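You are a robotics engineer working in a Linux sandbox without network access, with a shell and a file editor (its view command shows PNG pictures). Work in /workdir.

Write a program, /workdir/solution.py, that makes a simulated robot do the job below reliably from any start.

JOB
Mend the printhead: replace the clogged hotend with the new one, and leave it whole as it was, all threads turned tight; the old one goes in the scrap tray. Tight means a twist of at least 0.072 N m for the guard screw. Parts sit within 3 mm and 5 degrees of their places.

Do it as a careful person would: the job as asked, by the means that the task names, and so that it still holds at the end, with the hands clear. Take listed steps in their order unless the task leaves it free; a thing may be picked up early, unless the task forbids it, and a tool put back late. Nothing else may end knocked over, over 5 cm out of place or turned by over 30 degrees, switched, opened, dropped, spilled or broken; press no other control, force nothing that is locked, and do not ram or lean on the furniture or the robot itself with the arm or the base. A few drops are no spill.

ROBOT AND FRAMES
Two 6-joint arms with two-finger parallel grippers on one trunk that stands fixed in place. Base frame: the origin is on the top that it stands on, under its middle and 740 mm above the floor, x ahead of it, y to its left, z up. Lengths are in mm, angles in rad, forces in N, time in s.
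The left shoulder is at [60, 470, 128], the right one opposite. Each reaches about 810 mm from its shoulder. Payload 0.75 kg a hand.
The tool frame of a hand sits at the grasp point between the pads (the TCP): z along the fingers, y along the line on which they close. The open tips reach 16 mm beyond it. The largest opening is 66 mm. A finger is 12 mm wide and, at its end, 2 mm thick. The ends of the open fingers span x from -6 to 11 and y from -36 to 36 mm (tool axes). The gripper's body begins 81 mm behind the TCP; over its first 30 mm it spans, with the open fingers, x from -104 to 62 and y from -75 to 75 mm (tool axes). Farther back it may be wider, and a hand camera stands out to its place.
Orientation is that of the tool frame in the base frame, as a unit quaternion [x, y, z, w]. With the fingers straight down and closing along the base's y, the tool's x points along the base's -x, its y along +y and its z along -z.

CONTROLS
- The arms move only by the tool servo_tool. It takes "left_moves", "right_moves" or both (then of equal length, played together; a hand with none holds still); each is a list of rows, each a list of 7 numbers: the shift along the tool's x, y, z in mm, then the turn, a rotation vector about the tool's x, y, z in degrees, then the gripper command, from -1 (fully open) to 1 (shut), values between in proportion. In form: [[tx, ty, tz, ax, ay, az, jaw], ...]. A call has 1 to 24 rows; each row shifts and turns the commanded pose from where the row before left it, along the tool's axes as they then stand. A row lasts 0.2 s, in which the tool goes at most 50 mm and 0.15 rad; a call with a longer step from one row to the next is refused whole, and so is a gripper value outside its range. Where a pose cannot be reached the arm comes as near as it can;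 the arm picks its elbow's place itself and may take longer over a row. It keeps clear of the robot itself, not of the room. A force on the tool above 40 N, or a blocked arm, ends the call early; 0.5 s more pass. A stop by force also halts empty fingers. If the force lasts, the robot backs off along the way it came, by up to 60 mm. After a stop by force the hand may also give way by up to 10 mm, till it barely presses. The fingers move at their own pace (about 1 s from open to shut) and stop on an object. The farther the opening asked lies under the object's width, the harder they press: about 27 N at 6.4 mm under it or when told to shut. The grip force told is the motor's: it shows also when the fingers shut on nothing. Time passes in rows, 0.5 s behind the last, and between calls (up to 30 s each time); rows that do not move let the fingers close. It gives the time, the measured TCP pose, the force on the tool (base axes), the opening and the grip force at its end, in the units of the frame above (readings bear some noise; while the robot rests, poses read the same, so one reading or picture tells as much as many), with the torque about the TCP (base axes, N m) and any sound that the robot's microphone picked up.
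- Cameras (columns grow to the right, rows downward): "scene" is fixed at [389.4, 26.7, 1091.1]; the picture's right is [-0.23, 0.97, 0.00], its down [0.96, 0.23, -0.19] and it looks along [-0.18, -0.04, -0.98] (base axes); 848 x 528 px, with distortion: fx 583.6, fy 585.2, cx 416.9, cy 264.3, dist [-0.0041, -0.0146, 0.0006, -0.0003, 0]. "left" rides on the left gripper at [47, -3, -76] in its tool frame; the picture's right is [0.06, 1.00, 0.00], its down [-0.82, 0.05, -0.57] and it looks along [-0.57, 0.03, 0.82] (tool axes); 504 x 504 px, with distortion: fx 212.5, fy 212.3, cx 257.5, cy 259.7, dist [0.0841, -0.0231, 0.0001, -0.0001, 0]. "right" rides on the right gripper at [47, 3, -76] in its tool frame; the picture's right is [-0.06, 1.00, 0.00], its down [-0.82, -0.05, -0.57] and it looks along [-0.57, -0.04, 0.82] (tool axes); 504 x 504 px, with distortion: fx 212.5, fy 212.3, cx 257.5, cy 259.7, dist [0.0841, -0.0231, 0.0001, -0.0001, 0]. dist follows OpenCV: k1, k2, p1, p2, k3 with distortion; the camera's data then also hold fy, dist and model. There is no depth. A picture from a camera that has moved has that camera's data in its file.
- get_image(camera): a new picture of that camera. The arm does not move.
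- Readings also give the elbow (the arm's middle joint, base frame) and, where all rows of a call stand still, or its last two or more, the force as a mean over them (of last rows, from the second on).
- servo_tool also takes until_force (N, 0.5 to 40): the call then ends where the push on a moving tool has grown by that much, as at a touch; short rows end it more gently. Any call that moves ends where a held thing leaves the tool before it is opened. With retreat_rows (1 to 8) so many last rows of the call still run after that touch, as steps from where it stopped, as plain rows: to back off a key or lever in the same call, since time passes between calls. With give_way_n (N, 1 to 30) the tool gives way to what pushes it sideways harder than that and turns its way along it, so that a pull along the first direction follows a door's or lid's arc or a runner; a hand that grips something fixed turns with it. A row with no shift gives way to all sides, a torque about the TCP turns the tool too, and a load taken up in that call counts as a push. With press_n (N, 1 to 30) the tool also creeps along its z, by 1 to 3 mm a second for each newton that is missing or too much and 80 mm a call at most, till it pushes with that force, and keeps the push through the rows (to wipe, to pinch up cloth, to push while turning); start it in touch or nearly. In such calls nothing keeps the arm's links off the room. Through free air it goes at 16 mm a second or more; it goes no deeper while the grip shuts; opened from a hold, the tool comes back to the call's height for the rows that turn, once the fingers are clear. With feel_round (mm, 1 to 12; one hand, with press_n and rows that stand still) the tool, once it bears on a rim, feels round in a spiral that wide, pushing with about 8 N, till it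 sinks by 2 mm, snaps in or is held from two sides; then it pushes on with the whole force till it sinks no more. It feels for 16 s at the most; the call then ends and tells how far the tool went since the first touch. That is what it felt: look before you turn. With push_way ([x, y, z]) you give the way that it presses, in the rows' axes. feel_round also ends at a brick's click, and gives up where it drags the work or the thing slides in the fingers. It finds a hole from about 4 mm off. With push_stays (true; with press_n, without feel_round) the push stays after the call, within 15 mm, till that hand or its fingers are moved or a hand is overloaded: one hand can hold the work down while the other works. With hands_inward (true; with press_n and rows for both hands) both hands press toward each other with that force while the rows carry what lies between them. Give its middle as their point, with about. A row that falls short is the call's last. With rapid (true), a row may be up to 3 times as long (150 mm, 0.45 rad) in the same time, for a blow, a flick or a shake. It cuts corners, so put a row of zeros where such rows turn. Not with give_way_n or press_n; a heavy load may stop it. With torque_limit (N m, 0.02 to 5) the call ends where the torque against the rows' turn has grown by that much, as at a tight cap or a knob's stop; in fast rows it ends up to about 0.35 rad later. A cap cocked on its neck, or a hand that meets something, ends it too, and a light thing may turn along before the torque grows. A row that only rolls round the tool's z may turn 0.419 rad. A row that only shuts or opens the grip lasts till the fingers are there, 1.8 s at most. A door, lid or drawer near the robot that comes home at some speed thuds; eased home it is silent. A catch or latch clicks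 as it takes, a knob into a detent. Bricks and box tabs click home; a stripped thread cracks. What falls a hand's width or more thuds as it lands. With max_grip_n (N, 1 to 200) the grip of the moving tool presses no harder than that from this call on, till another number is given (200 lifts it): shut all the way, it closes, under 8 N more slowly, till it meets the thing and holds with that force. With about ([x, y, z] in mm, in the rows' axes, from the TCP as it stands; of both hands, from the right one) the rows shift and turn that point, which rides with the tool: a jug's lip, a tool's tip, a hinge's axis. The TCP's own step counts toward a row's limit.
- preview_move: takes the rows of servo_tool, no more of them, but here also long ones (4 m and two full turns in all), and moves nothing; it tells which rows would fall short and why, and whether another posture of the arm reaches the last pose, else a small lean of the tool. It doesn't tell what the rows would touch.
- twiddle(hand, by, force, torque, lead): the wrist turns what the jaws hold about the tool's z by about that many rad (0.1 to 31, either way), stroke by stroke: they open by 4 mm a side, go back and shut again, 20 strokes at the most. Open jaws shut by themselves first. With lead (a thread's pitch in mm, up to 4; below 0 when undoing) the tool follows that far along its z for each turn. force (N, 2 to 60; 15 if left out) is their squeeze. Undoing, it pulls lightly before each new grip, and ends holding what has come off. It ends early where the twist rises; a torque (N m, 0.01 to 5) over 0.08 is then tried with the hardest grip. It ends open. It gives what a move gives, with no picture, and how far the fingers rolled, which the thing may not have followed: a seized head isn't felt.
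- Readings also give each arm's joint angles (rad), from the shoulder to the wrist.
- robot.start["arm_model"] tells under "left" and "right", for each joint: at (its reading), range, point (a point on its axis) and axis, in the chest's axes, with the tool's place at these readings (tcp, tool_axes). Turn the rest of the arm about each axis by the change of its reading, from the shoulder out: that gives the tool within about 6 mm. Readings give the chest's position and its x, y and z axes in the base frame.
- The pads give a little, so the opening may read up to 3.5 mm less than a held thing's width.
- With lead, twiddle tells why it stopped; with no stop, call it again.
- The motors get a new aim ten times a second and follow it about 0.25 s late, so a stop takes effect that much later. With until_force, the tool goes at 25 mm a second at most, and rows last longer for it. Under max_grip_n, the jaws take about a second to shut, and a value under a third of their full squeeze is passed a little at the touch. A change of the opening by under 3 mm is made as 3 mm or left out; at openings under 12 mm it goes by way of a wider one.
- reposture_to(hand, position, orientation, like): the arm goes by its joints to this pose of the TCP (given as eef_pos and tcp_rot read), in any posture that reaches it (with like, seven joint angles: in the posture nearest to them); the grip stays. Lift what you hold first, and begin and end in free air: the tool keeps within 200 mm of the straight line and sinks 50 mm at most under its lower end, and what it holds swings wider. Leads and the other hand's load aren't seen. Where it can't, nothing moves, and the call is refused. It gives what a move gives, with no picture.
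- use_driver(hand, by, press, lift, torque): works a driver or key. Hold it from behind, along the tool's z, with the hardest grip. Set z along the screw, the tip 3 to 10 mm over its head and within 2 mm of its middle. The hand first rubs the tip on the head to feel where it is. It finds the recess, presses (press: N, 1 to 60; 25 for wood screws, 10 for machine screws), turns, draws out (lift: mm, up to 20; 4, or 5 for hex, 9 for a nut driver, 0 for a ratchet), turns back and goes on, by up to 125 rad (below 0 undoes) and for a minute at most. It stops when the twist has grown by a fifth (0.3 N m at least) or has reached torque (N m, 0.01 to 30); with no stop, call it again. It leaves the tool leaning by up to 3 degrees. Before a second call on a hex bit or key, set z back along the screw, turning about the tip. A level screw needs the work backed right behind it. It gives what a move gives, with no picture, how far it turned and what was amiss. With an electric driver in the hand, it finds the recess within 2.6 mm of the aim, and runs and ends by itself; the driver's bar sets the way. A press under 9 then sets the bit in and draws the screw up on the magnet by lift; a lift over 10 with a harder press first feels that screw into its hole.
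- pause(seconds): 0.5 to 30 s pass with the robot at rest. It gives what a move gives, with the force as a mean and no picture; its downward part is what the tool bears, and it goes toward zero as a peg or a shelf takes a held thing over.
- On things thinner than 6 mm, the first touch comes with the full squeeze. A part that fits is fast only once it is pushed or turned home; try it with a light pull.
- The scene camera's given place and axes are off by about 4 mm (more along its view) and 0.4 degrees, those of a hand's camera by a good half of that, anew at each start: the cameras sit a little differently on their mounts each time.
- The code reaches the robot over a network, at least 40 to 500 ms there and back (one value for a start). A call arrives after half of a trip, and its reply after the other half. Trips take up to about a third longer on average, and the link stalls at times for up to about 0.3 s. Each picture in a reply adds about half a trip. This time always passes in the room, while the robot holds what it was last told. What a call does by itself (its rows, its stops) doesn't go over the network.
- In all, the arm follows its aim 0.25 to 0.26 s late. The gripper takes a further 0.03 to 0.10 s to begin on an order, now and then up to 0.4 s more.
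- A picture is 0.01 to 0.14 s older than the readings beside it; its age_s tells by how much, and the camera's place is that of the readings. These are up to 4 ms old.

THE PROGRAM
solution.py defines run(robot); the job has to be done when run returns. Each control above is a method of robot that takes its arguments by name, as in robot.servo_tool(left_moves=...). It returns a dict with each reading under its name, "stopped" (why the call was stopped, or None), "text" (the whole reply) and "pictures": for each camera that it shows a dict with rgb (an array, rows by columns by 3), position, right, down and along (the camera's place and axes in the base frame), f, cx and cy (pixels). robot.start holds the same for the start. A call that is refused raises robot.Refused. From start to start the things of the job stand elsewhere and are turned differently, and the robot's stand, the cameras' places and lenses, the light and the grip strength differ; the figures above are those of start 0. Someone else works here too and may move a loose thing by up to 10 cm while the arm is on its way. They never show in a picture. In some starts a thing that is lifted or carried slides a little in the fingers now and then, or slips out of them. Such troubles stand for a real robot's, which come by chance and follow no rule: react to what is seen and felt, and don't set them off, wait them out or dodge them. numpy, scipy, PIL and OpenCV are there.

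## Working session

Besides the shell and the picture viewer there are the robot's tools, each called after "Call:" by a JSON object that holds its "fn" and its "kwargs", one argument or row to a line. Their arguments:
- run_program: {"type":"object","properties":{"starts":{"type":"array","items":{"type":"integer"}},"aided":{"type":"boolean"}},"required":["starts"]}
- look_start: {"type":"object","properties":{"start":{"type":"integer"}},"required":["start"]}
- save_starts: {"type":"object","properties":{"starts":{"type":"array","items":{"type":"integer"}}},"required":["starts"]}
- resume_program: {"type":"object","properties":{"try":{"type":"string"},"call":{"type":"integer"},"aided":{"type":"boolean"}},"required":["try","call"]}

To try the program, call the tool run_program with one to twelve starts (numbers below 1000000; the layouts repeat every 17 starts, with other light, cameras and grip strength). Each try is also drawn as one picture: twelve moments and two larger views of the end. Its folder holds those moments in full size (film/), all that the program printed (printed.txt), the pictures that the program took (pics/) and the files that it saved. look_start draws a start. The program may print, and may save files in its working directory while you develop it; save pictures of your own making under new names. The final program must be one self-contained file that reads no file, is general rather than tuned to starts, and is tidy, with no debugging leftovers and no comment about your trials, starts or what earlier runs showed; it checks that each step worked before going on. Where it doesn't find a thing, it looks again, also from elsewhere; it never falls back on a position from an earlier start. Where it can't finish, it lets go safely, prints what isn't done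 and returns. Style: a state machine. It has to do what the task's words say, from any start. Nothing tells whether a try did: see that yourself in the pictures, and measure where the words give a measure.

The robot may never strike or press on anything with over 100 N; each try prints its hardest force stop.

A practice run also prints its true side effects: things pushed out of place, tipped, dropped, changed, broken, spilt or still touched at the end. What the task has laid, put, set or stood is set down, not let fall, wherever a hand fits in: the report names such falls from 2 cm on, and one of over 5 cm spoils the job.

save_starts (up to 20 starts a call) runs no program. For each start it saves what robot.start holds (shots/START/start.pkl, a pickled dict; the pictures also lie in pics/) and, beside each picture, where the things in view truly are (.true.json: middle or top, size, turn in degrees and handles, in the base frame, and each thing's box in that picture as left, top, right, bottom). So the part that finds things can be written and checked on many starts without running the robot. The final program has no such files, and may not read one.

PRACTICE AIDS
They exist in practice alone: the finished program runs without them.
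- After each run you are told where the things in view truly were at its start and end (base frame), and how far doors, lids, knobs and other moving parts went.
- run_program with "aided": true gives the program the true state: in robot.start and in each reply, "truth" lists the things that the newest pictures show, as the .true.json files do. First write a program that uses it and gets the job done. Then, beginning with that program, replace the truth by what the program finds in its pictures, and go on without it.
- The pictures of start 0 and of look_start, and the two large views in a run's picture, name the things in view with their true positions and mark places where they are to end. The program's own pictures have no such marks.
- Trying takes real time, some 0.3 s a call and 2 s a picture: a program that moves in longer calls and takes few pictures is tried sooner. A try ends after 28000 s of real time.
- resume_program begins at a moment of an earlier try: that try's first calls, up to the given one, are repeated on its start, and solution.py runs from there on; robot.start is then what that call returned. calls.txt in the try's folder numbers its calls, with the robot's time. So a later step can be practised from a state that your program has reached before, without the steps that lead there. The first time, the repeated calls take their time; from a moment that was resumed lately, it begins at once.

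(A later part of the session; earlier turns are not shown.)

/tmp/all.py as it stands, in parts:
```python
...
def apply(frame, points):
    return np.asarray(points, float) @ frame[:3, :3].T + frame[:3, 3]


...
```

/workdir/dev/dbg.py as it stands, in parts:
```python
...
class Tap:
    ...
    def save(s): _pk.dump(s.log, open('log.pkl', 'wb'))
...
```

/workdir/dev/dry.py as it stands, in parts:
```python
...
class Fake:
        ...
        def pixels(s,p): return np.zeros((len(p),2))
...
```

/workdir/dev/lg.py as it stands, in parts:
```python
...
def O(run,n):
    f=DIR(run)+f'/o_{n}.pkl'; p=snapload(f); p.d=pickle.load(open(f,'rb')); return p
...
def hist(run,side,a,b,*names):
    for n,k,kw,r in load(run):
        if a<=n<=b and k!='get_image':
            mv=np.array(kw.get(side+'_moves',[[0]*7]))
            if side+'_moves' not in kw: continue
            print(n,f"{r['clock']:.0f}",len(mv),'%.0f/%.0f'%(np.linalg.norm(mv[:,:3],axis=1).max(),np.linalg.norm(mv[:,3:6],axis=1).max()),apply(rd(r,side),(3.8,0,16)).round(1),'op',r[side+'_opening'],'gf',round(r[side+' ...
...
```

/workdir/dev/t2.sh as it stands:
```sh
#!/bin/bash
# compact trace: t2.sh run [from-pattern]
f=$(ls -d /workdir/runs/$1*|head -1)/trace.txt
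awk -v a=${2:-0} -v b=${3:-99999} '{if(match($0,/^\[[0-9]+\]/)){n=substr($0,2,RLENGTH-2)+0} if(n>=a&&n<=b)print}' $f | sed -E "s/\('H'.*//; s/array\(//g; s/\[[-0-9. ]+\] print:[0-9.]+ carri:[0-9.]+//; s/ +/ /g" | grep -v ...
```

```bash
cd /workdir && dev/t2.sh 084 434 900 190 | head -120
```

```text
[434] t=0 > fetch left fan duct 
[434] t=0 > take left fan duct 0
[437] obs l hoten:0.54 clamp:0.99 duct:0.97 fan:1.00 est[200.6 192.6 19.3] true[204. 193. 19.] y-88.6/-89.0 t0.6/0 
[440] obs l hoten:0.33 clamp:0.96 duct:0.98 fan:1.00 est[200.7 192.5 19.5] true[204. 193. 19.] y-88.7/-89.0 t0.6/0 
[447] obs l hoten:0.17 clamp:0.96 duct:0.90 fan:1.00 est[201.9 190.7 57.1] true[205. 191. 57.] y-89.5/-90.0 t1.2/1 
[448] t=588 > free_spot left fan duct 
dropped [('fan duct', [286.0, 195.0, 27.0], 92.0, 58), ('small fan', [285.0, 250.0, 5.0], 92.0, 0)]
=== recover call 456 t=603
[457] t=604 > note_fall left fan duct
[457] t=604 > lose_fan
[460] t=608 > look_round
[468] spot electric driver ([ 217., -321.]), -18, [ 0., -0., 1.])) 
[468] spot fan guard ([146., 209.]), 0, [0., 0., 1.])) est[120. 209. 3.] true[124. 209. 3.] y-89.6/-90.0 t0.2/0
[468] spot fan duct ([256., 170.]), -178, [0. , 0.9, 0.5])) est[280.7 195.8 27.1] true[286. 195. 27.] y92.2/92.0 t59.0/58
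[468] spot clogged hotend ([ 61., -302.]), -93, [0., 0., 1.])) est[ 62.7 -270.2 13.6] true[ 66. -272. 15.] y177.1/177.0 t0.1/0
=== duct_on call 468 t=618
[468] t=618 > install fan duct
[468] t=618 > fetch left fan duct 
[471] obs l hoten:0.41 clamp:0.68 duct:0.85 est[283.4 195.7 24.1] true[286. 195. 27.] y91.8/92.0 t59.7/58 
[478] t=648 > take left fan duct 5
[482] obs l - duct:0.79 est[283.2 195.2 27.4] true[286. 195. 27.] y91.7/92.0 t58.0/58 
[482] obs l - duct:0.79 est[283.2 195.2 27.5] true[286. 195. 27.] y91.7/92.0 t57.9/58 
[482] obs l - duct:0.54 est[284.8 195.5 24.5] true[286. 195. 27.] y-90.0/92.0 t56.8/58 
[485] obs l - duct:0.61 est[282.8 195.1 27.6] true[286. 195. 27.] y92.4/92.0 t58.3/58 
[491] obs l - duct:0.71 est[282.6 194.1 60.3] true[286. 194. 60.] y92.5/93.0 t58.5/58 
[491] t=668 > free_spot left fan duct 
[491] t=668 > lay left fan duct 
[495] obs l - duct:0.69 est[214.8 -70.5 58.7] true[218. -69. 59.] y-131.2/-133.0 t0.5/1 
[495] obs l - duct:0.34 est[214.9 -70. 58.9] true[218. -69. 59.] y-132.4/-133.0 t0.7/1 
[498] t=683 > let_go left fan duct 
[503] obs l - duct:0.74 est[213.6 -72. 19.4] true[217. -72. 19.] y-134.5/-134.0 t0.2/0 
[506] obs r hoten:0.00 clamp:0.76 duct:0.98 est[213.4 -72.4 19.3] true[217. -72. 19.] y-134.3/-134.0 t0.2/0 
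[506] t=692 > take left fan duct 0
[510] obs l - duct:0.98 est[213.1 -72.2 18.3] true[217. -72. 19.] y-134.5/-134.0 t0.0/0 
[513] obs l - duct:0.98 est[213. -72.4 18.6] true[217. -72. 19.] y-134.4/-134.0 t0.1/0 
[523] obs l - duct:0.98 est[211.3 -68.5 18.6] true[215. -68. 19.] y-134.8/-135.0 t0.1/0 
[533] obs l - duct:0.55 est[213.4 -66.2 18.6] true[222. -70. 19.] y-134.4/-134.0 t0.1/0 
[540] ## Trouble: the fingers did not shut on the fan duct as they should
=== recover call 540 t=738
[545] t=744 > look_round
[552] spot electric driver ([ 217., -321.]), -18, [ 0., -0., 1.])) 
[552] spot fan guard ([146., 209.]), 0, [0., 0., 1.])) est[120. 209. 3.] true[124. 209. 3.] y-89.6/-90.0 t0.2/0
[552] spot fan duct ([217., -63.]), -46, [0., 0., 1.])) est[198.4 -44.2 19. ] true[202. -44. 19.] y-135.9/-136.0 t0.0/0
[552] spot clogged hotend ([ 61., -302.]), -93, [0., 0., 1.])) est[ 62.7 -270.2 13.6] true[ 66. -272. 15.] y177.1/177.0 t0.1/0
=== duct_on call 552 t=751
[552] t=751 > install fan duct
[552] t=751 > fetch left fan duct 
[555] obs r hoten:0.00 clamp:0.78 duct:0.98 est[198.9 -44.8 19.2] true[202. -44. 19.] y-136.0/-136.0 t0.1/0 
[555] t=764 > take left fan duct 0
[559] obs l hoten:0.74 clamp:0.73 duct:0.98 est[199.1 -44.9 19.5] true[202. -44. 19.] y-136.1/-136.0 t0.1/0 
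[559] obs l hoten:0.74 clamp:0.70 duct:0.98 est[199.2 -44.9 19.8] true[202. -44. 19.] y-136.1/-136.0 t0.2/0 
[559] obs l hoten:0.78 clamp:0.70 duct:0.78 est[199.1 -44.7 20.2] true[202. -44. 19.] y43.9/-136.0 t0.1/0 
[562] obs l hoten:0.75 clamp:0.91 duct:1.00 est[199.1 -44.9 20.1] true[202. -44. 19.] y-136.2/-136.0 t0.1/0 
[572] obs l hoten:0.83 clamp:0.78 duct:0.96 est[202.7 -45.5 20. ] true[206. -45. 19.] y-135.3/-135.0 t0.1/0 
[582] obs l hoten:0.90 clamp:0.81 duct:0.97 est[202. -42.1 20.2] true[205. -41. 19.] y-133.8/-134.0 t0.2/0 
[591] obs l hoten:0.75 clamp:0.70 duct:0.94 est[202.7 -39.7 52.1] true[206. -39. 51.] y-132.8/-133.0 t0.3/0 
[594] obs l hoten:0.00 clamp:0.00 duct:0.96 est[155.1 70.9 93.5] true[159. 71. 94.] y-90.1/-90.0 t0.5/0 
[594] t=815 > land fan duct
[597] obs l hoten:0.00 clamp:0.00 duct:0.96 est[155.6 68.5 50.9] true[159. 69. 51.] y-90.0/-90.0 t0.5/0 
[601] t=824 > lower fan duct
[606] obs l hoten:0.50 clamp:0.00 duct:0.88 est[159.3 72. 42.9] true[163. 72. 43.] y-92.4/-92.0 t0.5/1 
 -> lower 13.778952561565688
[609] obs l hoten:0.00 clamp:0.38 duct:0.92 est[158.2 68.5 49.3] true[162. 69. 50.] y-90.1/-90.0 t0.2/1 
[613] t=852 > lower fan duct
[618] obs l hoten:0.50 clamp:0.00 duct:0.77 est[158.1 69.6 29.1] true[162. 70. 29.] y-89.9/-90.0 t0.4/1 
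 -> lower 0.047861389916263875
[618] t=873 > let_go left fan duct carriage
[621] t=877 > check_seated fan duct
[623] obs l hoten:0.89 clamp:0.06 duct:0.88 est[158.2 70.2 28.9] true[162. 71. 29.] y-89.9/-90.0 t0.1/0 
[625] obs l hoten:0.72 clamp:0.06 duct:0.86 est[158.3 70.1 28.7] true[162. 71. 29.] y-89.9/-90.0 t0.1/0 
=== fan_on call 625 t=880
[627] obs l hoten:0.89 clamp:0.00 duct:0.86 fan:0.50 est[154.7 70.6 48.9] true[285. 250. 5.] y-90.0/92.0 t0.0/0 
[630] obs l hoten:0.95 clamp:0.03 duct:0.83 fan:0.00 est[154.7 70.5 49. ] true[285. 250. 5.] y-89.9/92.0 t0.0/0 
[630] t=885 > lose_fan
[631] spot small fan ([309., 250.]), 1, [ 0., 0., -1.])) est[279.8 249.5 4. ] true[285. 250. 5.] y-88.6/92.0 t0.0/0
[631] t=885 > install small fan
[631] t=885 > fetch left small fan 
[634] obs l - fan:0.88 est[281. 249.7 5.6] true[285. 250. 5.] y-88.4/92.0 t1.1/0 
[641] t=906 > take left small fan 6
[644] obs l - fan:0.93 est[281. 249.5 4.9] true[285. 250. 5.] y-88.1/92.0 t0.1/0 
[644] obs l - fan:0.93 est[281. 249.5 4.9] true[285. 250. 5.] y-88.1/92.0 t0.1/0 
[644] obs l - fan:0.70 est[281. 249.5 4.9] true[285. 250. 5.] y-88.1/92.0 t0.1/0 
[647] obs l - fan:0.90 est[281.1 249. 4.9] true[285. 250. 5.] y-88.4/92.0 t0.1/0 
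[653] obs l - fan:0.91 est[282.7 246.5 41.1] true[287. 247. 41.] y-89.0/92.0 t0.8/1 
[653] t=923 > free_spot left small fan 
[653] t=923 > lay left small fan 
[658] obs l - fan:0.91 est[ -9.8 223. 65.9] true[ -5. 224. 66.] y-43.2/-140.0 t89.8/90
[661] t=954 > let_go left small fan 
[666] obs l - fan:0.90 est[-10.8 221.3 19.9] true[ -7. 222. 20.] y-44.0/136.0 t89.9/90 
[669] obs l - fan:0.93 est[-10.6 221.1 19.5] true[ -7. 222. 20.] y-43.9/136.0 t89.9/90 
[676] t=972 > take left small fan 2
[679] obs l - fan:0.71 est[-12.5 222.9 17.4] true[ -7. 222. 20.] y-43.5/136.0 t84.5/90
[682] obs l - fan:0.68 est[-11.3 221.7 18.9] true[ -7. 222. 20.] y-43.7/136.0 t85.1/90 
[690] obs l - fan:0.68 est[-10. 221.9 54.3] true[ -7. 223. 55.] y-44.3/-163.0 t85.6/90
[690] obs l - fan:0.69 est[ -9.6 221.5 54. ] true[ -7. 223. 55.] y-43.6/-163.0 t80.5/90
[690] t=991 > free_spot left small fan 
[690] t=991 > lay left small fan 
[695] obs l - fan:0.58 est[402. 408.8 50.9] true[405. 409. 49.] y-178.9/-179.0 t1.0/175
[695] obs l - fan:0.71 est[401.6 408.7 51.7] true[405. 409. 49.] y-179.1/-179.0 t6.6/175
[697] t=1020 > let_go left small fan 
[702] obs l - fan:0.66 
[702] spot small fan False 
[705] obs l - fan:0.66 
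[705] spot small fan ([405., 378.]), -89, [ 0., 0., -1.])) 
[705] t=1032 > take left small fan 0
[708] obs l - fan:0.66 
[708] spot small fan ([404., 436.]), 91, [ 0., 0., -1.])) 
[708] obs l - fan:0.66 
[708] obs l - fan:0.90 
[708] ## Trouble: the left hand cannot get at the small fan
=== recover call 708 t=1035
[712] t=1042 > look_round
[719] spot electric driver ([ 217., -321.]), -18, [ 0., -0., 1.])) 
[719] spot fan guard ([146., 209.]), 0, [0., 0., 1.])) 
[719] spot clogged hotend ([ 61., -302.]), -93, [0., 0., 1.])) 
[719] spot small fan ([405., 378.]), -89, [ 0., -0., -1.])) 
=== fan_on call 719 t=1050
[719] t=1050 > install small fan
[719] t=1050 > fetch left small fan 
[722] obs l - fan:0.90 
```

```bash
cd /workdir && cat src/30_shapes.py | sed -n 1,181p; cat dev/lg.py
```

```text
# --------------------------------------------------------------------------- what the things look like
# The printhead's frame lies on the table under the carriage's middle, x from the nozzle to the motor.
# Each part is described where it sits in that frame.

POST_X, POST_Y = -7.0, 30.0
HEAD_TOP, RECESS, THREAD = 61.0, 3.3, 4.0
TIP = 16.0
DUCT_BOXES = [(-52, 0, -38, 38, 39.6, 43.5), (-46, -16, 16, 20, 10, 40), (-46, -16, -20, -16, 10, 40)]
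DUCT_RIM, FAN_BOX = (-51.5, -6.5, -22.5, 22.5, 43.5, 47.7), (-49, -9, -20, 20, 44, 54)


def nest_edges(eye):
    return [outline(rectangle(-71.5, 71.5, -47.5, 47.5, 6), 5.7, 12.5, eye, TEAL),
            outline(hole(rectangle(-67.2, 67.2, -43, 43, 8)), None, 12.5, eye, TEAL),
            outline(rectangle(-80, 80, -65.9, 65.9, 10), 0, 3.7, eye, PALE)]


def carriage_edges(eye):
    rows = [outline(circle(41.1, 0, 7.85, 16), 40.9, 40.9, eye, DARK),
            outline(rectangle(-9.8, -3.9, -12.1, 12.1, 2.5, 1.5), 10.8, None, eye, ORANGE)]
    for side in (1, -1):
        rows += [outline(circle(POST_X, side * 29.9, 2.33, 10), 53.5, 53.5, eye, DARK),
                 cylinder((POST_X, side * 29.9, 15), (POST_X, side * 29.9, 29), 7.05, eye, BRIGHT),
                 outline(rectangle(-9.8, -3.9, *sorted((side * 6.8, side * 12.1)), 1.5, 1.2), None, 27.3, eye, ORANGE)]
    return rows


def post_holes(top, eye, colour):
    return [outline(hole(circle(POST_X, side * POST_Y, 4.25)), None, top, eye, colour) for side in (1, -1)]


def guard_edges(eye):
    return [outline(rectangle(-52, 0, -38, 38, 3.5, 7), 54.3, 57, eye, YELLOW),
            outline(hole(circle(-29, 0, 17.8, 24)), 54.3, 57, eye, YELLOW)]


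def duct_edges(eye):
    all_round = joint_silhouette([*DUCT_BOXES, DUCT_RIM], eye, GREEN)
    if unit(eye - (-26, 0, 43))[2] < 0.35:
        return [all_round]
    ring = rectangle(-52.1, 0.1, -38.1, 38.1, 3.5, 6.5)
    beside_rim = (ring[:, 2] < 0) & (np.abs(ring[:, 1]) < 24)
    return [outline(ring[~beside_rim], 39.4, 43.5, eye, GREEN), all_round[all_round[:, 2] < 37], *post_holes(43.5, eye, GREEN)]


def hub_edges(eye):
    return [outline(circle(-29, 0, 6.87, 16), 52.5, 52.5, eye, BRIGHT)] if eye[2] > 60 else []


def fan_edges(eye):
    return [silhouette(FAN_BOX, 0.3, eye, DARK), *hub_edges(eye)]


def clamp_edges(eye):
    return [outline(rectangle(-14.1, 0.1, -37.7, 37.7, 2.5, 4), 31.3, 39.5, eye, RED)] + post_holes(39.5, eye, RED)


def hotend_shape(clogged, wide=10.2, high=11.15):
    """The new hotend has a blue sock on its block; the clogged one is dark, with orange plastic round its nozzle."""
    def hotend_edges(eye):
        rim = circle(0, 23, 8, 22)
        rim = rim[(((eye[1:] - rim[:, :2]) * rim[:, 2:]).sum(1) > 0) == (eye[0] < 0)]
        radial = np.c_[np.zeros(len(rim)), rim[:, 2:]]
        block = silhouette((-57.6, -44.4, -wide, wide, 22.85 - high, 22.85 + high), 2.8, eye, DARK if clogged else BLUE, 1.7)
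        return [block[np.abs(block[:, 7]) < 0.5] if clogged else block,
                cylinder((-39, 0, 23), (-18, 0, 23), 11, eye, DARK if clogged else PALE, 4),
                cylinder((-8.5, 0, 23), (-5, 0, 23), 6, eye, ANY, 1.5),
                edges(np.c_[np.full(len(rim), -0.6), rim[:, :2]], unit(radial + X), np.cross(radial, X), ANY)]

    boxes = [(-57, -46, -9, 9, 13, 33), (-42, -15, -8, 8, 13, 34), (-15, 0, -5, 5, 17, 30), (-65, -58, -4, 4, 19, 27)]
    body = [((x, y, 23), STEEL, 0.22) for x, y in ((-34, 0), (-22, 5), (-22, -5), (-12, 0), (-5, 0))]
    if clogged:
        return Shape(hotend_edges, boxes, (-29, 0, 28), DARK, 3.0, body + [((-60, 0, 26), ORANGE, 0.15)])
    return Shape(hotend_edges, boxes, (-51.5, 0, 28), PURE_BLUE, 3.0, body + [((-51, 0, 26), PURE_BLUE, 0.55)] * 3)


def screw_edges(eye):
    return [outline(circle(0, 0, 4.05, 20), HEAD_TOP - 1.3, HEAD_TOP - 1.3, eye, STEEL)]


def driver_edges(eye):
    """The electric driver: its frame lies at the bit's tip, z up its axis, x along its way bar."""
    rows = [silhouette((-20.6, 20.6, -20.3, 20.3, 111.7, 219.4), 4.7, eye, GREEN),
            cylinder((0, 0, 8), (0, 0, 76), 3.1, eye, ANY), cylinder((0, 0, 93), (0, 0, 96), 14.4, eye, DARK, 1.5)]
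    if abs(eye[1]) > 45:
        pad = rectangle(-12.85, 12.85, 126, 189.5, 4)
        outward = np.c_[pad[:, 2], np.zeros(len(pad)), pad[:, 3]]
        points = np.c_[pad[:, 0], np.full(len(pad), np.sign(eye[1]) * 21.5), pad[:, 1]]
        rows.append(edges(points, outward, np.cross(outward, Y), (0.3, -1.0, 0.2)))
    return rows


def bar_shape(red_side, red_out):
    """The driver's way bar, with its red end toward the given side of x. With that end out, it drives screws in."""
    def bar_edges(eye):
        ends = ((red_side, 30 if red_out else 20, RED), (-red_side, 20 if red_out else 30, GREEN))
        return [silhouette((*sorted((side * 12, side * length)), -5, 5, 98, 106), 0.5, eye, colour, 1.5) for side, length, colour in ends]

    return Shape(bar_edges, [(-14, 14, -12, 12, 90, 111)], (0, 0, 102))


def block_edges(eye):
    """The tool block: its frame lies under the electric driver's hole, y toward the hand screwdriver."""
    ring = rectangle(-35, 35, -52.5, 137.5, 8)
    return [cylinder((0, 83.5, 128), (0, 83.5, 184), 15, eye, YELLOW, 4),
            outline(ring, 70, 70, eye, (0.8, 0.8, 0.4)), outline(ring, 0, None, eye, DARK),
            outline(circle(0, 0, 5.1, 14), 70, 70, eye, DARK)]


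def tray_edges(eye):
    return [outline(rectangle(-64, 64, -54, 54, 6), 0, 26, eye, CRIMSON)]


def leaflet_edges(eye):
    """The leaflet: its frame lies at the middle of its page's foot, x toward its back."""
    ring = rectangle(0, 297, -210, 210, 12)
    page = np.array([(0.451, 0, 0.892), Y])
    in_front = unit(eye) @ np.cross(*page) > 0.2
    return [edges(ring[:, :2] @ page, ring[:, 2:] @ page, ring[:, :1:-1] @ page, WHITE)] if in_front else []


NEST = Shape(nest_edges, [(-79, 79, -65, 65, 0, 3), (-66, 66, -42, 42, 0, 10)])
CARRIAGE = Shape(carriage_edges, [(19, 64, -22, 22, 12, 41), (1, 20, -19, 19, 12, 33), (32, 50, -28, -21, 12, 36),
                                  (-13, -1, 24, 36, 12, 32), (-13, -1, -36, -24, 12, 32),
                                  (-11, -3, 26, 34, 32, 53), (-11, -3, -34, -26, 32, 53)])
GUARD = Shape(guard_edges, [(-52, 0, -38, 38, 54, 57)], (-26, 0, 57), YELLOW)
DUCT = Shape(duct_edges, DUCT_BOXES, (-26, 0, 42), GREEN, 4.0,
             [(point, colour, least) for point in grid((-44, -30, -18), (-32, 32), [41.5])
              for colour, least in ((NOT_RED, 0.5), (NOT_BLUE, 0.1))], hollow=44)
FAN_HUB = Shape(hub_edges, [(-49, -9, -20, 20, 44, 53)], (-29, 0, 53))
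FAN = Shape(fan_edges, [FAN_BOX], (-29, 0, 49), DARK, 3.0,
            [(point, DARK, 0.4) for point in grid((-45, -13), (-16, 16), [49])], hollow=21)
CLAMP = Shape(clamp_edges, [(-14, 0, -37, 37, 32, 39.5)], (-7, 0, 40), RED, 3.0)
NEW_HOTEND = hotend_shape(clogged=False)
ROLLED_HOTEND = hotend_shape(clogged=False, wide=11.15, high=10.2)
OLD_HOTEND = hotend_shape(clogged=True)
SCREW = Shape(screw_edges, [(-3, 3, -3, 3, 58, HEAD_TOP)], (0, 0, HEAD_TOP), STEEL)
PRINTHEAD = Shape(lambda eye: nest_edges(eye) + guard_edges(eye),
                  [(-52, 0, -38, 38, 54, 57), (-52, 0, -36, 36, 32, 44), (-64, 64, -22, 22, 10, 41), (-79, 79, -65, 65, 0, 3)],
                  GUARD.mark, YELLOW, 6.0)
DRIVER = Shape(driver_edges, [(-19, 19, -19, 19, 111, 219), (-10, 10, -10, 10, 82, 110), (-2, 2, -2, 2, 0, 82)],
               (0, 0, 165), GREEN, 6.0, hollow=30)
BLOCK = Shape(block_edges, [(-34, 34, -52, 137, 0, 69), (-11, 11, 72, 95, 70, 196)], (0, 83.5, 155), YELLOW, 6.0)
MAST = Shape(lambda eye: [], [(-56, 42, -42, 42, 0, 95)] + [(-0.29 * z - 36, -0.29 * z + 22, -19, 19, z + 70, z + 115)
                                                            for z in range(20, 600, 45)])
TRAY = Shape(tray_edges, [(-65, 65, -55, 55, 0, 4), (-64, -61, -54, 54, 0, 25), (61, 64, -54, 54, 0, 25),
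                          (-64, 64, -54, -51, 0, 25), (-64, 64, 51, 54, 0, 25)], (0, 0, 10), CRIMSON, 8.0,
             [(point, CRIMSON, 0.2) for point in grid((-40, 0, 40), (-30, 30), [4])])
LEAFLET = Shape(leaflet_edges, [(0.505 * z + 8, 193 - 0.2 * z, -209, 209, 0, z + 14) for z in np.linspace(0, 250, 11)],
                (67, 0, 132), WHITE, 16.0)


def finger_lines(opening):
    """For each finger, in the tool's frame: the corners of its outline as the hand's camera sees it."""
    corners = np.array([(13.67, 13.45, -10), (8.87, 0.69, TIP), (8.87, 0, TIP), (-1.25, -0.05, TIP), (-10.58, 2.52, -10)])
    return [(corners + (0, opening / 2, 0)) * (1, side, 1) for side in (1, -1)]


def finger_shape(opening):
    rows = []
    for corners, side in zip(finger_lines(opening), (1, -1)):
        for first, outward, shares in ((0, X, np.linspace(0, 0.9, 14)), (2, -Y * side, np.linspace(0.2, 0.8, 8)),
                                       (3, -Y * side, np.linspace(0.1, 1.3, 14))):
            way = corners[first + 1] - corners[first]
            rows.append(edges(corners[first] + shares[:, None] * way, outward, unit(way), DARK))
    return Shape(lambda eye: rows)


def blank_fingers(picture, mount, opening):
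    """Marks what the fingers and the gripper hide in a hand camera's picture."""
    hidden = np.zeros(picture.clear.shape, np.uint8)
    for corners, side in zip(finger_lines(opening), (1, -1)):
        back, far = corners[1] + 2.6 * (corners[0] - corners[1]), corners[3] + 3 * (corners[4] - corners[3])
        knuckle = np.array([(29, opening / 2 + 4, -45), (29, 95, -45), (-25, 95, -62), (-25, opening / 2 + 4, -62)])
        for polygon in ([back, corners[1], corners[3], far, far + (0, side * 90, 0)], knuckle * (1, side, 1)):
            dense = np.vstack([np.linspace(a, b, 12) for a, b in zip(polygon, np.roll(polygon, -1, 0))])
            cv2.fillPoly(hidden, [np.round(picture.project(apply(inverse(mount), dense))).astype(np.int32)], 1)
    hidden[int(0.93 * len(hidden)):] = 1
    picture.clear[cv2.dilate(hidden, np.ones((7, 7), np.uint8)) > 0] = 0
import pickle,sys,glob
sys.path.insert(0,'/workdir/dev')
from sn import *
def DIR(run): return sorted(glob.glob(f'/workdir/runs/{run}*'))[0]
def load(run): return pickle.load(open(DIR(run)+'/log.pkl','rb'))
def rd(r,s): return pose(r[s+'_eef_pos'],Rotation.from_quat(r[s+'_tcp_rot']).as_matrix())
def show(run,a,b,side,point=(0,0,0),names=()):
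    for n,k,kw,r in load(run):
        if a<=n<=b and k!='get_image' and side+'_eef_pos' in r:
            mv=kw.get(side+'_moves'); q=np.delete(r[side+'_joint angles'],2)
            t=[(x.get('pivot') or x.get('centre')) for x in r.get('truth',[]) if any(m in x['name'] for m in names)]
            print(n,f"{r['clock']:.1f}",len(mv) if mv else '-',apply(rd(r,side),point).round(1),(q*1000).round().astype(int),np.round(r[side+'_contact_force']),r[side+'_opening'],r.get('heard') or '',*t)
def O(run,n):
    f=DIR(run)+f'/o_{n}.pkl'; p=snapload(f); p.d=pickle.load(open(f,'rb')); return p
SH={'printhead':NEST,'carriage':CARRIAGE,'fan guard':GUARD,'fan duct':DUCT,'neck clamp':CLAMP,'clogged hotend':OLD_HOTEND,'new hotend':NEW_HOTEND,'small fan':FAN_HUB,'left guard screw':SCREW,'right guard screw':SCREW,'electric driver':DRIVER,'tool block':BLOCK,'scrap tray':TRAY,'leaflet':LEAFLET}
def ov(run,n,box=None,s=2,gamma=.7):
    p=O(run,n); return over(p,[(globals()[p.d['shapes'][k]] if 'shapes' in p.d else SH[k],p.d['placed'][k]) for k in p.d['drawn']],box,s,gamma)
def CK(run,n): return pickle.load(open(DIR(run)+f'/ck_{n}.pkl','rb'))
class _R:
    start=pickle.load(open('/workdir/shots/2/start.pkl','rb'))
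def cmds(run,ckn,a,b,side,point=(0,0,0),ckrun=None):
    d=CK(ckrun or run,ckn); arm=Arm(_R,side); arm.__dict__.update(d['arms'][side=='right']); c=arm.command; ql=arm.joints(arm.read)
    for n,k,kw,r in load(run):
        if n<=ckn: continue
        mv=kw.get(side+'_moves')
        if mv:
            for m in mv: c=c@pose(m[:3],np.array(m[3:6])*DEG)
            R=rd(r,side)
            if a<=n<=b:
                q=np.delete(r[side+'_joint angles'],2); qc=arm.joints(c)
                print(n,len(mv),'tip',apply(R,point).round(1),'q',(q*1000).round().astype(int),'c-q',((qc-q)*1000).round().astype(int),'dq',((q-ql)*1000).round().astype(int),np.round(r[side+'_contact_force']))
            ql=np.delete(r[side+'_joint angles'],2)
            if r.get('stopped'): c=R
def hist(run,side,a,b,*names):
    for n,k,kw,r in load(run):
        if a<=n<=b and k!='get_image':
            mv=np.array(kw.get(side+'_moves',[[0]*7]))
            if side+'_moves' not in kw: continue
            print(n,f"{r['clock']:.0f}",len(mv),'%.0f/%.0f'%(np.linalg.norm(mv[:,:3],axis=1).max(),np.linalg.norm(mv[:,3:6],axis=1).max()),apply(rd(r,side),(3.8,0,16)).round(1),'op',r[side+'_opening'],'gf',round(r[side+'_gripper_force']),np.round(r[side+'_contact_force']).astype(int),r.get('heard') or '',(r['stopped'] or '')[:18],*[(*map(int,t['centre']),int(t['yaw']),t['tilt']) for t in r.get('truth',[]) if 'centre' in t and any(m in t['name'] for m in names)])
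def gh(run,side,a,b,*names):
    for n,k,kw,r in load(run):
        if a<=n<=b and side+'_moves' in kw:
            T=r.get('truth',[]); c=[t['centre'] for t in T if t['name']=='printhead carriage']; c=np.array(c[0])*(1,1,0) if c else np.zeros(3)
            print(n,f"{r['clock']:.0f}",len(kw[side+'_moves']),'F' if 'feel_round' in kw else '',apply(rd(r,side),(3.8,0,16)).round(1),r[side+'_opening'],np.round(r[side+'_contact_force']).astype(int),r.get('heard') or '',(r['stopped'] or '')[28:48],*[' '.join(map(str,(*(t['centre']-c).astype(int),'y%d'%t['yaw'],'t%d|'%t['tilt']))) for t in T if 'centre' in t and 'tilt' in t and any(m in t['name'] for m in names)], r['text'][r['text'].find('felt'):][:0] if 'text' in r else '')
def JOB(run,n):
    folder=DIR(run)
    class R:
        start=pickle.load(open(folder+'/start.pkl','rb')); Refused=KeyError
    job=Job(R); d=CK(run,n); arms={a.side:a for a in job.arms}; th={t.name:t for t in job.bench.all}
    for a,v in zip(job.arms,d['arms']): a.__dict__.update(v)
    job.near=arms[d['near']]; job.far=job.near.other
    for k,v in d['things'].items():
        t=th[k]; t.place,t.doubt=v['place'],v['doubt']; t.on=v['on'] and (arms if v['on'][0]=='arm' else th)[v['on'][1]]
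    job.room=Room.__new__(Room); job.room.map=d['room']; return job
```

```bash
cd /workdir && dev/t2.sh 084 722 960 170 | grep -v "spot elec\|spot fan guard\|spot clogged" | head -70
```

```text
[722] obs l - fan:0.90 
[729] t=1066 > take left small fan 8
[732] obs l - fan:0.85 
[735] obs l - fan:0.82 
[741] obs l - fan:0.79 est[404.7 406.8 40.7] true[408. 406. 40.] y-179.9/-179.0 t0.5/180
[741] t=1081 > free_spot left small fan 
[741] t=1081 > lay left small fan 
[745] obs l hoten:0.88 clamp:0.00 duct:0.72 fan:0.92 est[-16.2 133.9 62. ] true[-12. 135. 62.] y82.3/90.0 t88.9/92 
[748] t=1106 > let_go left small fan 
[753] obs l - fan:0.95 est[-12.1 134.4 19.2] true[ -8. 135. 20.] y53.7/89.0 t89.9/90 
[756] obs l hoten:0.47 clamp:0.00 duct:0.77 fan:0.88 est[-12.1 134.4 19.3] true[ -8. 135. 20.] y-130.4/89.0 t90.0/90 
[763] t=1123 > take left small fan 4
[766] obs l - fan:0.77 est[-12. 133.8 19. ] true[ -8. 135. 20.] y83.4/89.0 t88.7/90 
[769] obs l - fan:0.77 est[-11.9 134. 19.3] true[ -8. 135. 20.] y90.3/89.0 t88.5/90 
[775] obs l - fan:0.93 est[-11.3 132.4 54.2] true[ -8. 133. 55.] y87.3/90.0 t88.5/90 
[775] t=1139 > free_spot left small fan 
[775] t=1139 > lay left small fan 
[779] obs l - fan:0.84 est[327.2 387.7 48.9] true[331. 388. 48.] y89.6/-90.0 t0.8/2
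[781] t=1163 > let_go left small fan 
[786] obs l - fan:0.89 est[328.2 390.5 5.4] true[332. 391. 5.] y89.2/-91.0 t0.1/0
[789] obs l - fan:0.79 est[328.3 390.4 5.6] true[332. 391. 5.] y89.2/-91.0 t0.1/0
[789] t=1172 > take left small fan 0
[792] obs l - fan:0.88 est[328.6 390.3 5.5] true[332. 391. 5.] y89.3/-91.0 t0.2/0
[795] obs l - fan:0.91 est[328.5 390.3 6. ] true[332. 391. 5.] y89.2/-91.0 t0.3/0
[801] obs l - fan:0.84 est[328.4 390.2 39.8] true[331. 391. 39.] y88.3/-91.0 t1.9/1
[805] obs l hoten:0.00 clamp:0.07 duct:0.82 fan:0.73 est[151.7 68.9 75.5] true[156. 70. 76.] y-89.7/90.0 t0.6/2 
[805] t=1196 > land small fan
[808] obs l hoten:0.62 clamp:0.00 duct:0.92 fan:0.62 est[152. 69.4 60.1] true[156. 70. 61.] y-89.7/90.0 t0.5/2 
[808] obs l hoten:0.00 clamp:0.00 duct:0.92 fan:0.48 est[151. 74.1 68.6] true[156. 70. 61.] y-85.1/90.0 t10.6/2 
[812] t=1205 > lower small fan
[817] obs l hoten:0.69 clamp:0.00 duct:0.88 fan:0.80 est[155.2 70.5 50.1] true[159. 71. 49.] y-89.0/91.0 t1.8/0 
[821] obs l hoten:0.93 clamp:0.06 duct:0.02 fan:0.84 est[156.3 69.8 51.5] true[160. 69. 49.] y-89.4/90.0 t3.1/0 
 -> lower 2.5803370806106685
[824] obs l hoten:0.71 clamp:0.06 duct:0.53 fan:0.84 est[156. 70.9 52.8] true[160. 69. 51.] y-90.3/90.0 t1.0/2 
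[826] t=1251 > lower small fan
[831] obs l hoten:0.79 clamp:0.00 duct:0.56 fan:0.80 est[155.3 70.4 51.9] true[160. 69. 50.] y-89.2/91.0 t1.5/1 
 -> lower 2.9601172927519457
[834] obs l hoten:0.83 clamp:0.05 duct:0.76 fan:0.45 est[155.1 72. 58.7] true[160. 68. 54.] y-89.1/91.0 t1.2/2 
[834] obs l hoten:0.86 clamp:0.05 duct:0.76 fan:0.60 est[155.7 71.1 58.2] true[160. 68. 54.] y-83.2/91.0 t7.4/2 
[838] t=1280 > lower small fan
[843] obs l hoten:0.00 clamp:0.04 duct:0.79 fan:0.68 est[154.8 69.9 57.7] true[159. 67. 54.] y-91.0/85.0 t1.2/9 
[843] obs l hoten:0.00 clamp:0.08 duct:0.79 fan:0.48 est[155.9 73.2 60.2] true[159. 67. 54.] y-83.6/85.0 t17.0/9 
 -> lower 8.401818616706962
[846] obs l hoten:0.00 clamp:0.12 duct:0.70 fan:0.68 est[156.5 67.8 60.7] true[161. 65. 58.] y-90.6/86.0 t1.0/8 
[846] obs l hoten:0.00 clamp:0.12 duct:0.67 fan:0.44 est[156.8 68.1 61.2] true[161. 65. 58.] y-90.0/86.0 t0.8/8 
[850] t=1309 > lower small fan
[855] obs l hoten:0.00 clamp:0.04 duct:0.61 fan:0.60 est[154.7 73.3 58.4] true[158. 71. 53.] y-93.4/83.0 t0.8/8 
[855] obs l hoten:0.00 clamp:0.08 duct:0.56 fan:0.67 est[154.5 74.7 60.6] true[158. 71. 53.] y-92.2/83.0 t5.8/8 
 -> lower 8.559970672407836
[858] obs l hoten:0.00 clamp:0.20 duct:0.73 fan:0.70 est[155. 69.5 56.9] true[159. 67. 53.] y-91.2/87.0 t1.4/8 
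[862] t=1337 > lower small fan
[867] obs l hoten:0.00 clamp:0.04 duct:0.80 fan:0.65 est[155.1 72.1 57.7] true[159. 69. 53.] y-92.3/85.0 t0.9/7 
[867] obs l hoten:0.00 clamp:0.04 duct:0.83 fan:0.68 est[155.4 73.2 59.1] true[159. 69. 53.] y-89.4/85.0 t2.8/7 
 -> lower 8.291495270821713
[870] obs l hoten:0.00 clamp:0.00 duct:0.47 fan:0.57 est[155.1 72.7 60.2] true[159. 67. 53.] y-90.4/87.0 t1.3/8 
[870] obs l hoten:0.00 clamp:0.00 duct:0.55 fan:0.62 est[155.7 73.3 61.6] true[159. 67. 53.] y-87.3/87.0 t8.1/8 
[874] t=1366 > lower small fan
[879] obs l hoten:0.00 clamp:0.00 duct:0.67 fan:0.56 est[155.1 68.6 58. ] true[159. 65. 52.] y-91.0/87.0 t1.1/7 
[879] obs l hoten:0.67 clamp:0.00 duct:0.77 fan:0.77 est[155.4 66.4 55.2] true[159. 65. 52.] y-91.6/87.0 t1.3/7 
 -> lower 6.025338038160591
[882] obs l hoten:0.31 clamp:0.15 duct:0.63 fan:0.80 est[155.9 66.2 56.2] true[159. 65. 54.] y-89.9/88.0 t0.5/6 
[886] t=1394 > lower small fan
[891] obs l hoten:0.00 clamp:0.00 duct:0.80 fan:0.52 est[155.5 70.9 57.2] true[159. 69. 54.] y-89.2/88.0 t2.2/8 
[891] obs l hoten:0.00 clamp:0.00 duct:0.78 fan:0.56 est[155.5 74.5 61.8] true[159. 69. 54.] y-88.6/88.0 t6.1/8 
 -> lower 7.925877601173475
[894] obs l hoten:0.75 clamp:0.06 duct:0.75 fan:0.70 est[157.2 73. 61. ] true[161. 70. 56.] y-90.9/87.0 t1.5/6 
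[898] t=1422 > lower small fan
[903] obs l hoten:0.00 clamp:0.05 duct:0.67 fan:0.73 est[154.9 69.5 56.7] true[159. 67. 53.] y-92.6/86.0 t0.6/6 
 -> lower 7.244450564229098
[904] ## Trouble: the small fan does not find its seat
```

```bash
cd /workdir && cat > /tmp/v.py <<'EOF'
import sys; sys.path.insert(0,'/workdir/dev')
from lg import *
ims=[]
for n in (644,647,722,735,792,795):
    p=O('084',n); c=p.pixels(apply(p.d['placed']['small fan'],[(-29,0,49)]))[0].astype(int)
    r=70
    x0,y0=max(0,c[0]-r),max(0,c[1]-r)
    im=p.d['rgb'][y0:y0+2*r,x0:x0+2*r]
    im=(255*(im/255.)**0.55).astype('uint8')
    ims.append(cv2.resize(im,(420,420),interpolation=cv2.INTER_CUBIC))
from PIL import Image
Image.fromarray(np.vstack([np.hstack(ims[:3]),np.hstack(ims[3:])])).save('/tmp/v.png')
hist('084','left',510,591,'fan duct')
EOF
python3 /tmp/v.py | cut -c1-150 | awk 'NR%1==0' | grep -v "op 5[0-9]\|op 6[0-9]" | head -30
```

```text
529 723 2 0/0 [212.  -70.6  36.1] op 0.0 gf 21 [  2 -11   9]   (233, -82, 19, -134, 0)
539 736 2 0/0 [213.7 -63.9  32.2] op 1.4 gf 27 [-4  9  2]   (205, -45, 19, -135, 0)
568 784 2 0/0 [199.2 -44.6  36.3] op 0.0 gf 20 [-4 10  7]   (219, -58, 19, -136, 0)
588 809 2 0/0 [202.4 -41.1  32.4] op 44.6 gf 26 [ 2 -7  7]   (207, -40, 19, -133, 0)
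589 810 3 30/2 [202.1 -40.7  63.9] op 44.6 gf 26 [-1  1 -6]   (206, -39, 51, -133, 0)
```

View /tmp/v.png

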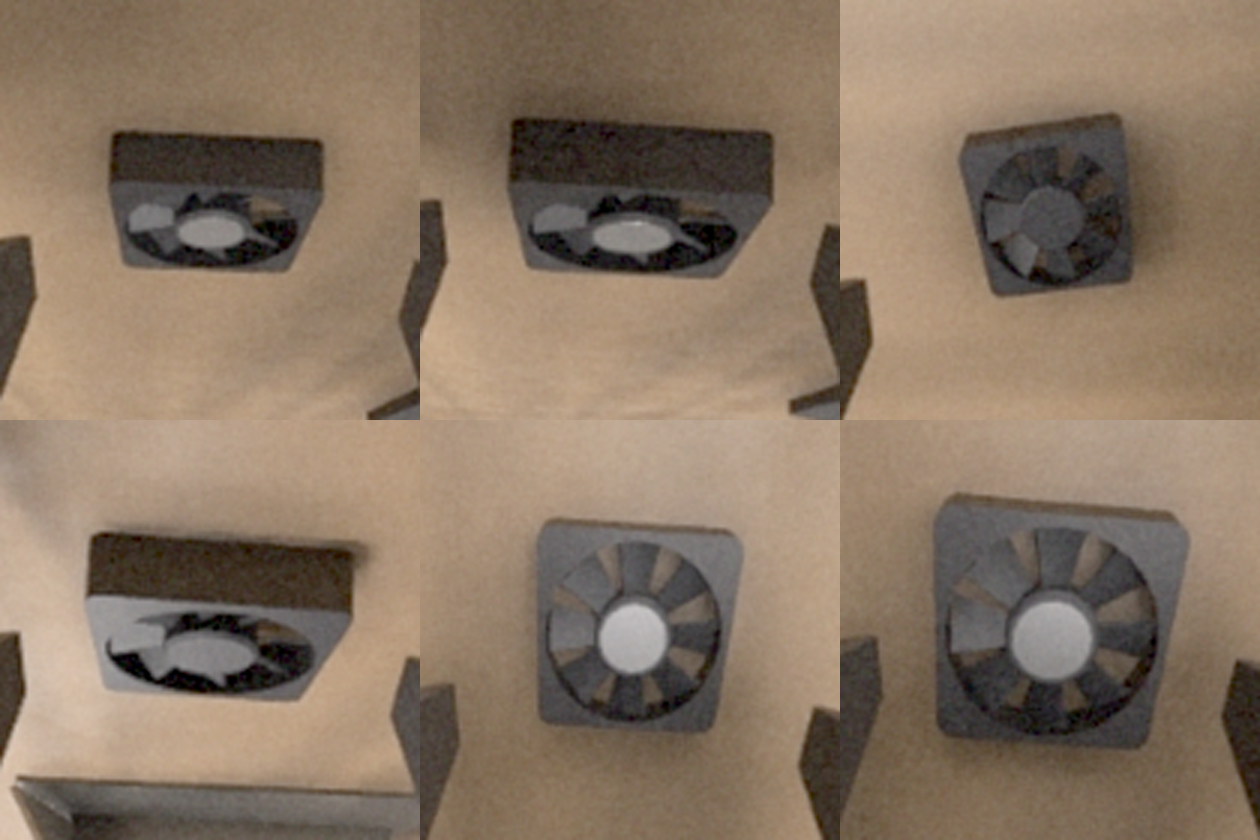

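```bash
cd /workdir && cat > /tmp/v.py <<'EOF'
import sys; sys.path.insert(0,'/workdir/dev')
from lg import *
hist('084','left',510,530,'fan duct')
hist('084','left',562,589,'fan duct')
print()
hist('084','left',808,832,'small fan')
EOF
python3 /tmp/v.py | cut -c1-150
```

```text
511 701 3 19/1 [214.7 -71.3  51.2] op 54.0 gf 0 [ 1 -3  4]   (217, -72, 19, -134, 0)
514 703 4 12/1 [213.9 -71.4  33.1] op 54.0 gf 0 [ 0 -3  5]   (217, -72, 19, -134, 0)
515 705 4 30/3 [213.3 -71.7  32. ] op 54.0 gf 0 [ 1 -4  4]   (217, -72, 19, -134, 1)
516 706 4 31/3 [213.4 -72.5  31. ] op 54.0 gf 0 [ 0 -4  4]   (216, -70, 20, -134, 4)
517 708 4 31/3 [214.5 -73.   32. ] op 54.0 gf 0 [ 1 -5  6]   (215, -69, 19, -134, 0)
518 709 4 31/3 [213.5 -70.7  29.1] op 54.0 gf 0 [-3 11  1]   (215, -69, 19, -134, 0)
519 710 2 0/0 [213.5 -70.6  29. ] op 50.9 gf 26 [ 1 -5  3]   (215, -68, 19, -135, 0)
520 712 2 0/0 [213.3 -70.3  29. ] op 54.0 gf 0 [-2  8 -2]   (215, -68, 19, -135, 0)
521 713 2 21/2 [214.2 -73.5  45.9] op 54.0 gf 0 [ 2 -5 -4]   (215, -68, 19, -135, 0)
524 716 4 19/2 [212.2 -66.2  30.9] op 54.0 gf 0 [ 2 -9  3]   (216, -67, 20, -135, 7)
525 717 4 32/3 [210.2 -66.5  31.7] op 54.0 gf 0 [  2 -10   4]   (214, -64, 19, -134, 2)
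526 718 4 23/2 [212.3 -68.   36.2] op 54.0 gf 0 [-1 -1  5]   (214, -63, 19, -134, 0)
527 720 4 21/2 [211.2 -69.2  36.3] op 54.0 gf 0 [ 0 -4  4]   (214, -62, 19, -134, 0)
528 721 4 20/2 [212.3 -69.6  36.4] op 54.0 gf 0 [-2  4  6]   (214, -61, 19, -134, 0)
529 723 2 0/0 [212.  -70.6  36.1] op 0.0 gf 21 [  2 -11   9]   (233, -82, 19, -134, 0)
530 725 2 0/0 [212.2 -71.5  36.1] op 54.0 gf 0 [  4 -13   2]   (222, -70, 19, -134, 0)
563 776 4 13/1 [199.7 -43.   33.3] op 53.8 gf 0 [ 0 -2  4]   (202, -44, 19, -136, 0)
564 778 4 23/2 [200.7 -43.4  32.8] op 53.8 gf 0 [ 0 -3  4]   (202, -44, 19, -136, 0)
565 779 4 27/2 [199.4 -43.6  31.4] op 54.0 gf 0 [ 1 -6  2]   (202, -43, 20, -136, 5)
566 780 4 28/2 [197.7 -45.4  35.7] op 54.2 gf 1 [ 0 -4  9]   (199, -39, 19, -135, 0)
567 782 4 25/2 [199.1 -44.9  36.3] op 54.5 gf 1 [ 1 -8 13]   (200, -38, 19, -136, 0)
568 784 2 0/0 [199.2 -44.6  36.3] op 0.0 gf 20 [-4 10  7]   (219, -58, 19, -136, 0)
569 786 2 0/0 [199.1 -45.6  36.3] op 54.0 gf 0 [ 0 -3  0]   (206, -45, 19, -135, 0)
570 786 1 32/2 [200.7 -42.1  44.3] op 54.0 gf 0 [ 0 -1 -4]   (206, -45, 19, -135, 0)
573 789 4 16/2 [203.7 -43.1  33.6] op 54.0 gf 0 [ 1 -4  3]   (206, -45, 19, -135, 0)
574 791 4 20/2 [204.9 -45.6  32. ] op 54.0 gf 0 [ 0 -3  4]   (206, -45, 19, -135, 1)
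575 792 4 29/2 [203.  -44.7  31.3] op 54.0 gf 1 [ 0 -5  2]   (206, -43, 20, -134, 3)
576 793 4 29/2 [204.  -45.9  36.1] op 54.2 gf 0 [ 0 -6 10]   (205, -41, 19, -133, 0)
577 795 4 27/2 [203.3 -45.3  29.9] op 54.0 gf 0 [ 1 -5  4]   (205, -41, 19, -134, 0)
578 796 2 0/0 [203.2 -45.4  29.8] op 51.1 gf 27 [ 1 -5  4]   (206, -41, 19, -134, 0)
579 798 2 0/0 [203.  -45.4  29.8] op 54.2 gf 0 [-2  3  0]   (206, -42, 19, -134, 0)
580 798 2 25/2 [203.6 -44.4  45.4] op 54.2 gf 0 [ 0  0 -6]   (205, -41, 19, -134, 0)
583 801 4 18/2 [202.7 -41.4  35.2] op 54.2 gf 0 [ 0 -3  4]   (205, -41, 19, -134, 0)
584 803 4 27/2 [203.5 -40.6  32.2] op 54.2 gf 0 [ 2 -3  4]   (205, -41, 19, -134, 0)
585 804 4 30/2 [203.3 -41.8  32.9] op 54.2 gf 0 [ 0 -3  3]   (205, -40, 19, -134, 0)
586 806 4 29/2 [202.1 -40.4  31.3] op 54.2 gf 0 [ 0 -4  3]   (205, -39, 20, -134, 5)
587 807 4 30/2 [202.5 -41.1  32.7] op 54.2 gf 0 [-1 -3  4]   (204, -37, 19, -132, 0)
588 809 2 0/0 [202.4 -41.1  32.4] op 44.6 gf 26 [ 2 -7  7]   (207, -40, 19, -133, 0)
589 810 3 30/2 [202.1 -40.7  63.9] op 44.6 gf 26 [-1  1 -6]   (206, -39, 51, -133, 0)

809 1201 4 21/2 [157.4  68.5  53.7] op 38.9 gf 26 [ 0 -2  4]   (158, 71, 55, 90, 1)
810 1202 4 26/2 [160.3  68.   54.4] op 38.9 gf 27 [-1 -1  4]   (161, 70, 56, 90, 1)
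811 1204 4 26/2 [158.3  69.4  52.3] op 38.9 gf 27 [ 0 -1  5]   (159, 72, 54, 90, 1)
812 1205 4 27/2 [159.   68.6  54.1] op 38.9 gf 27 [ 0 -2  4]   (159, 71, 56, 90, 1)
813 1206 2 3/0 [158.7  69.   49. ] op 38.9 gf 27 [ 0 -1  4]   (159, 71, 51, 90, 1)
814 1224 2 0/0 [158.8  67.9  47.1] op 38.9 gf 27 [ 4 -9  9]   (159, 70, 49, 91, 0)
818 1243 2 0/0 [159.6  66.4  46.8] op 38.9 gf 27 [-4 13  9]   (160, 69, 49, 90, 0)
822 1247 2 5/2 [159.8  67.   48.6] op 38.9 gf 27 [  1 -11  -2]   (160, 69, 51, 90, 2)
825 1250 4 23/2 [162.   64.7  54.3] op 38.9 gf 27 [-1 -2  3]   (162, 67, 56, 90, 4)
826 1251 4 20/1 [158.9  66.   51.2] op 38.9 gf 27 [ 0 -2  3]   (159, 68, 53, 90, 4)
827 1252 2 3/0 [159.1  65.5  48.8] op 38.9 gf 26 [ 0 -4 10]   (160, 68, 51, 90, 6)
828 1269 2 0/0 [159.2  66.   46.8] op 38.9 gf 27 [ 0  3 10]   (160, 68, 50, 91, 1)
832 1272 2 5/1 [160.4  65.8  51.3] op 38.9 gf 27 [ 1 -9 -2]   (161, 68, 54, 91, 2)
```

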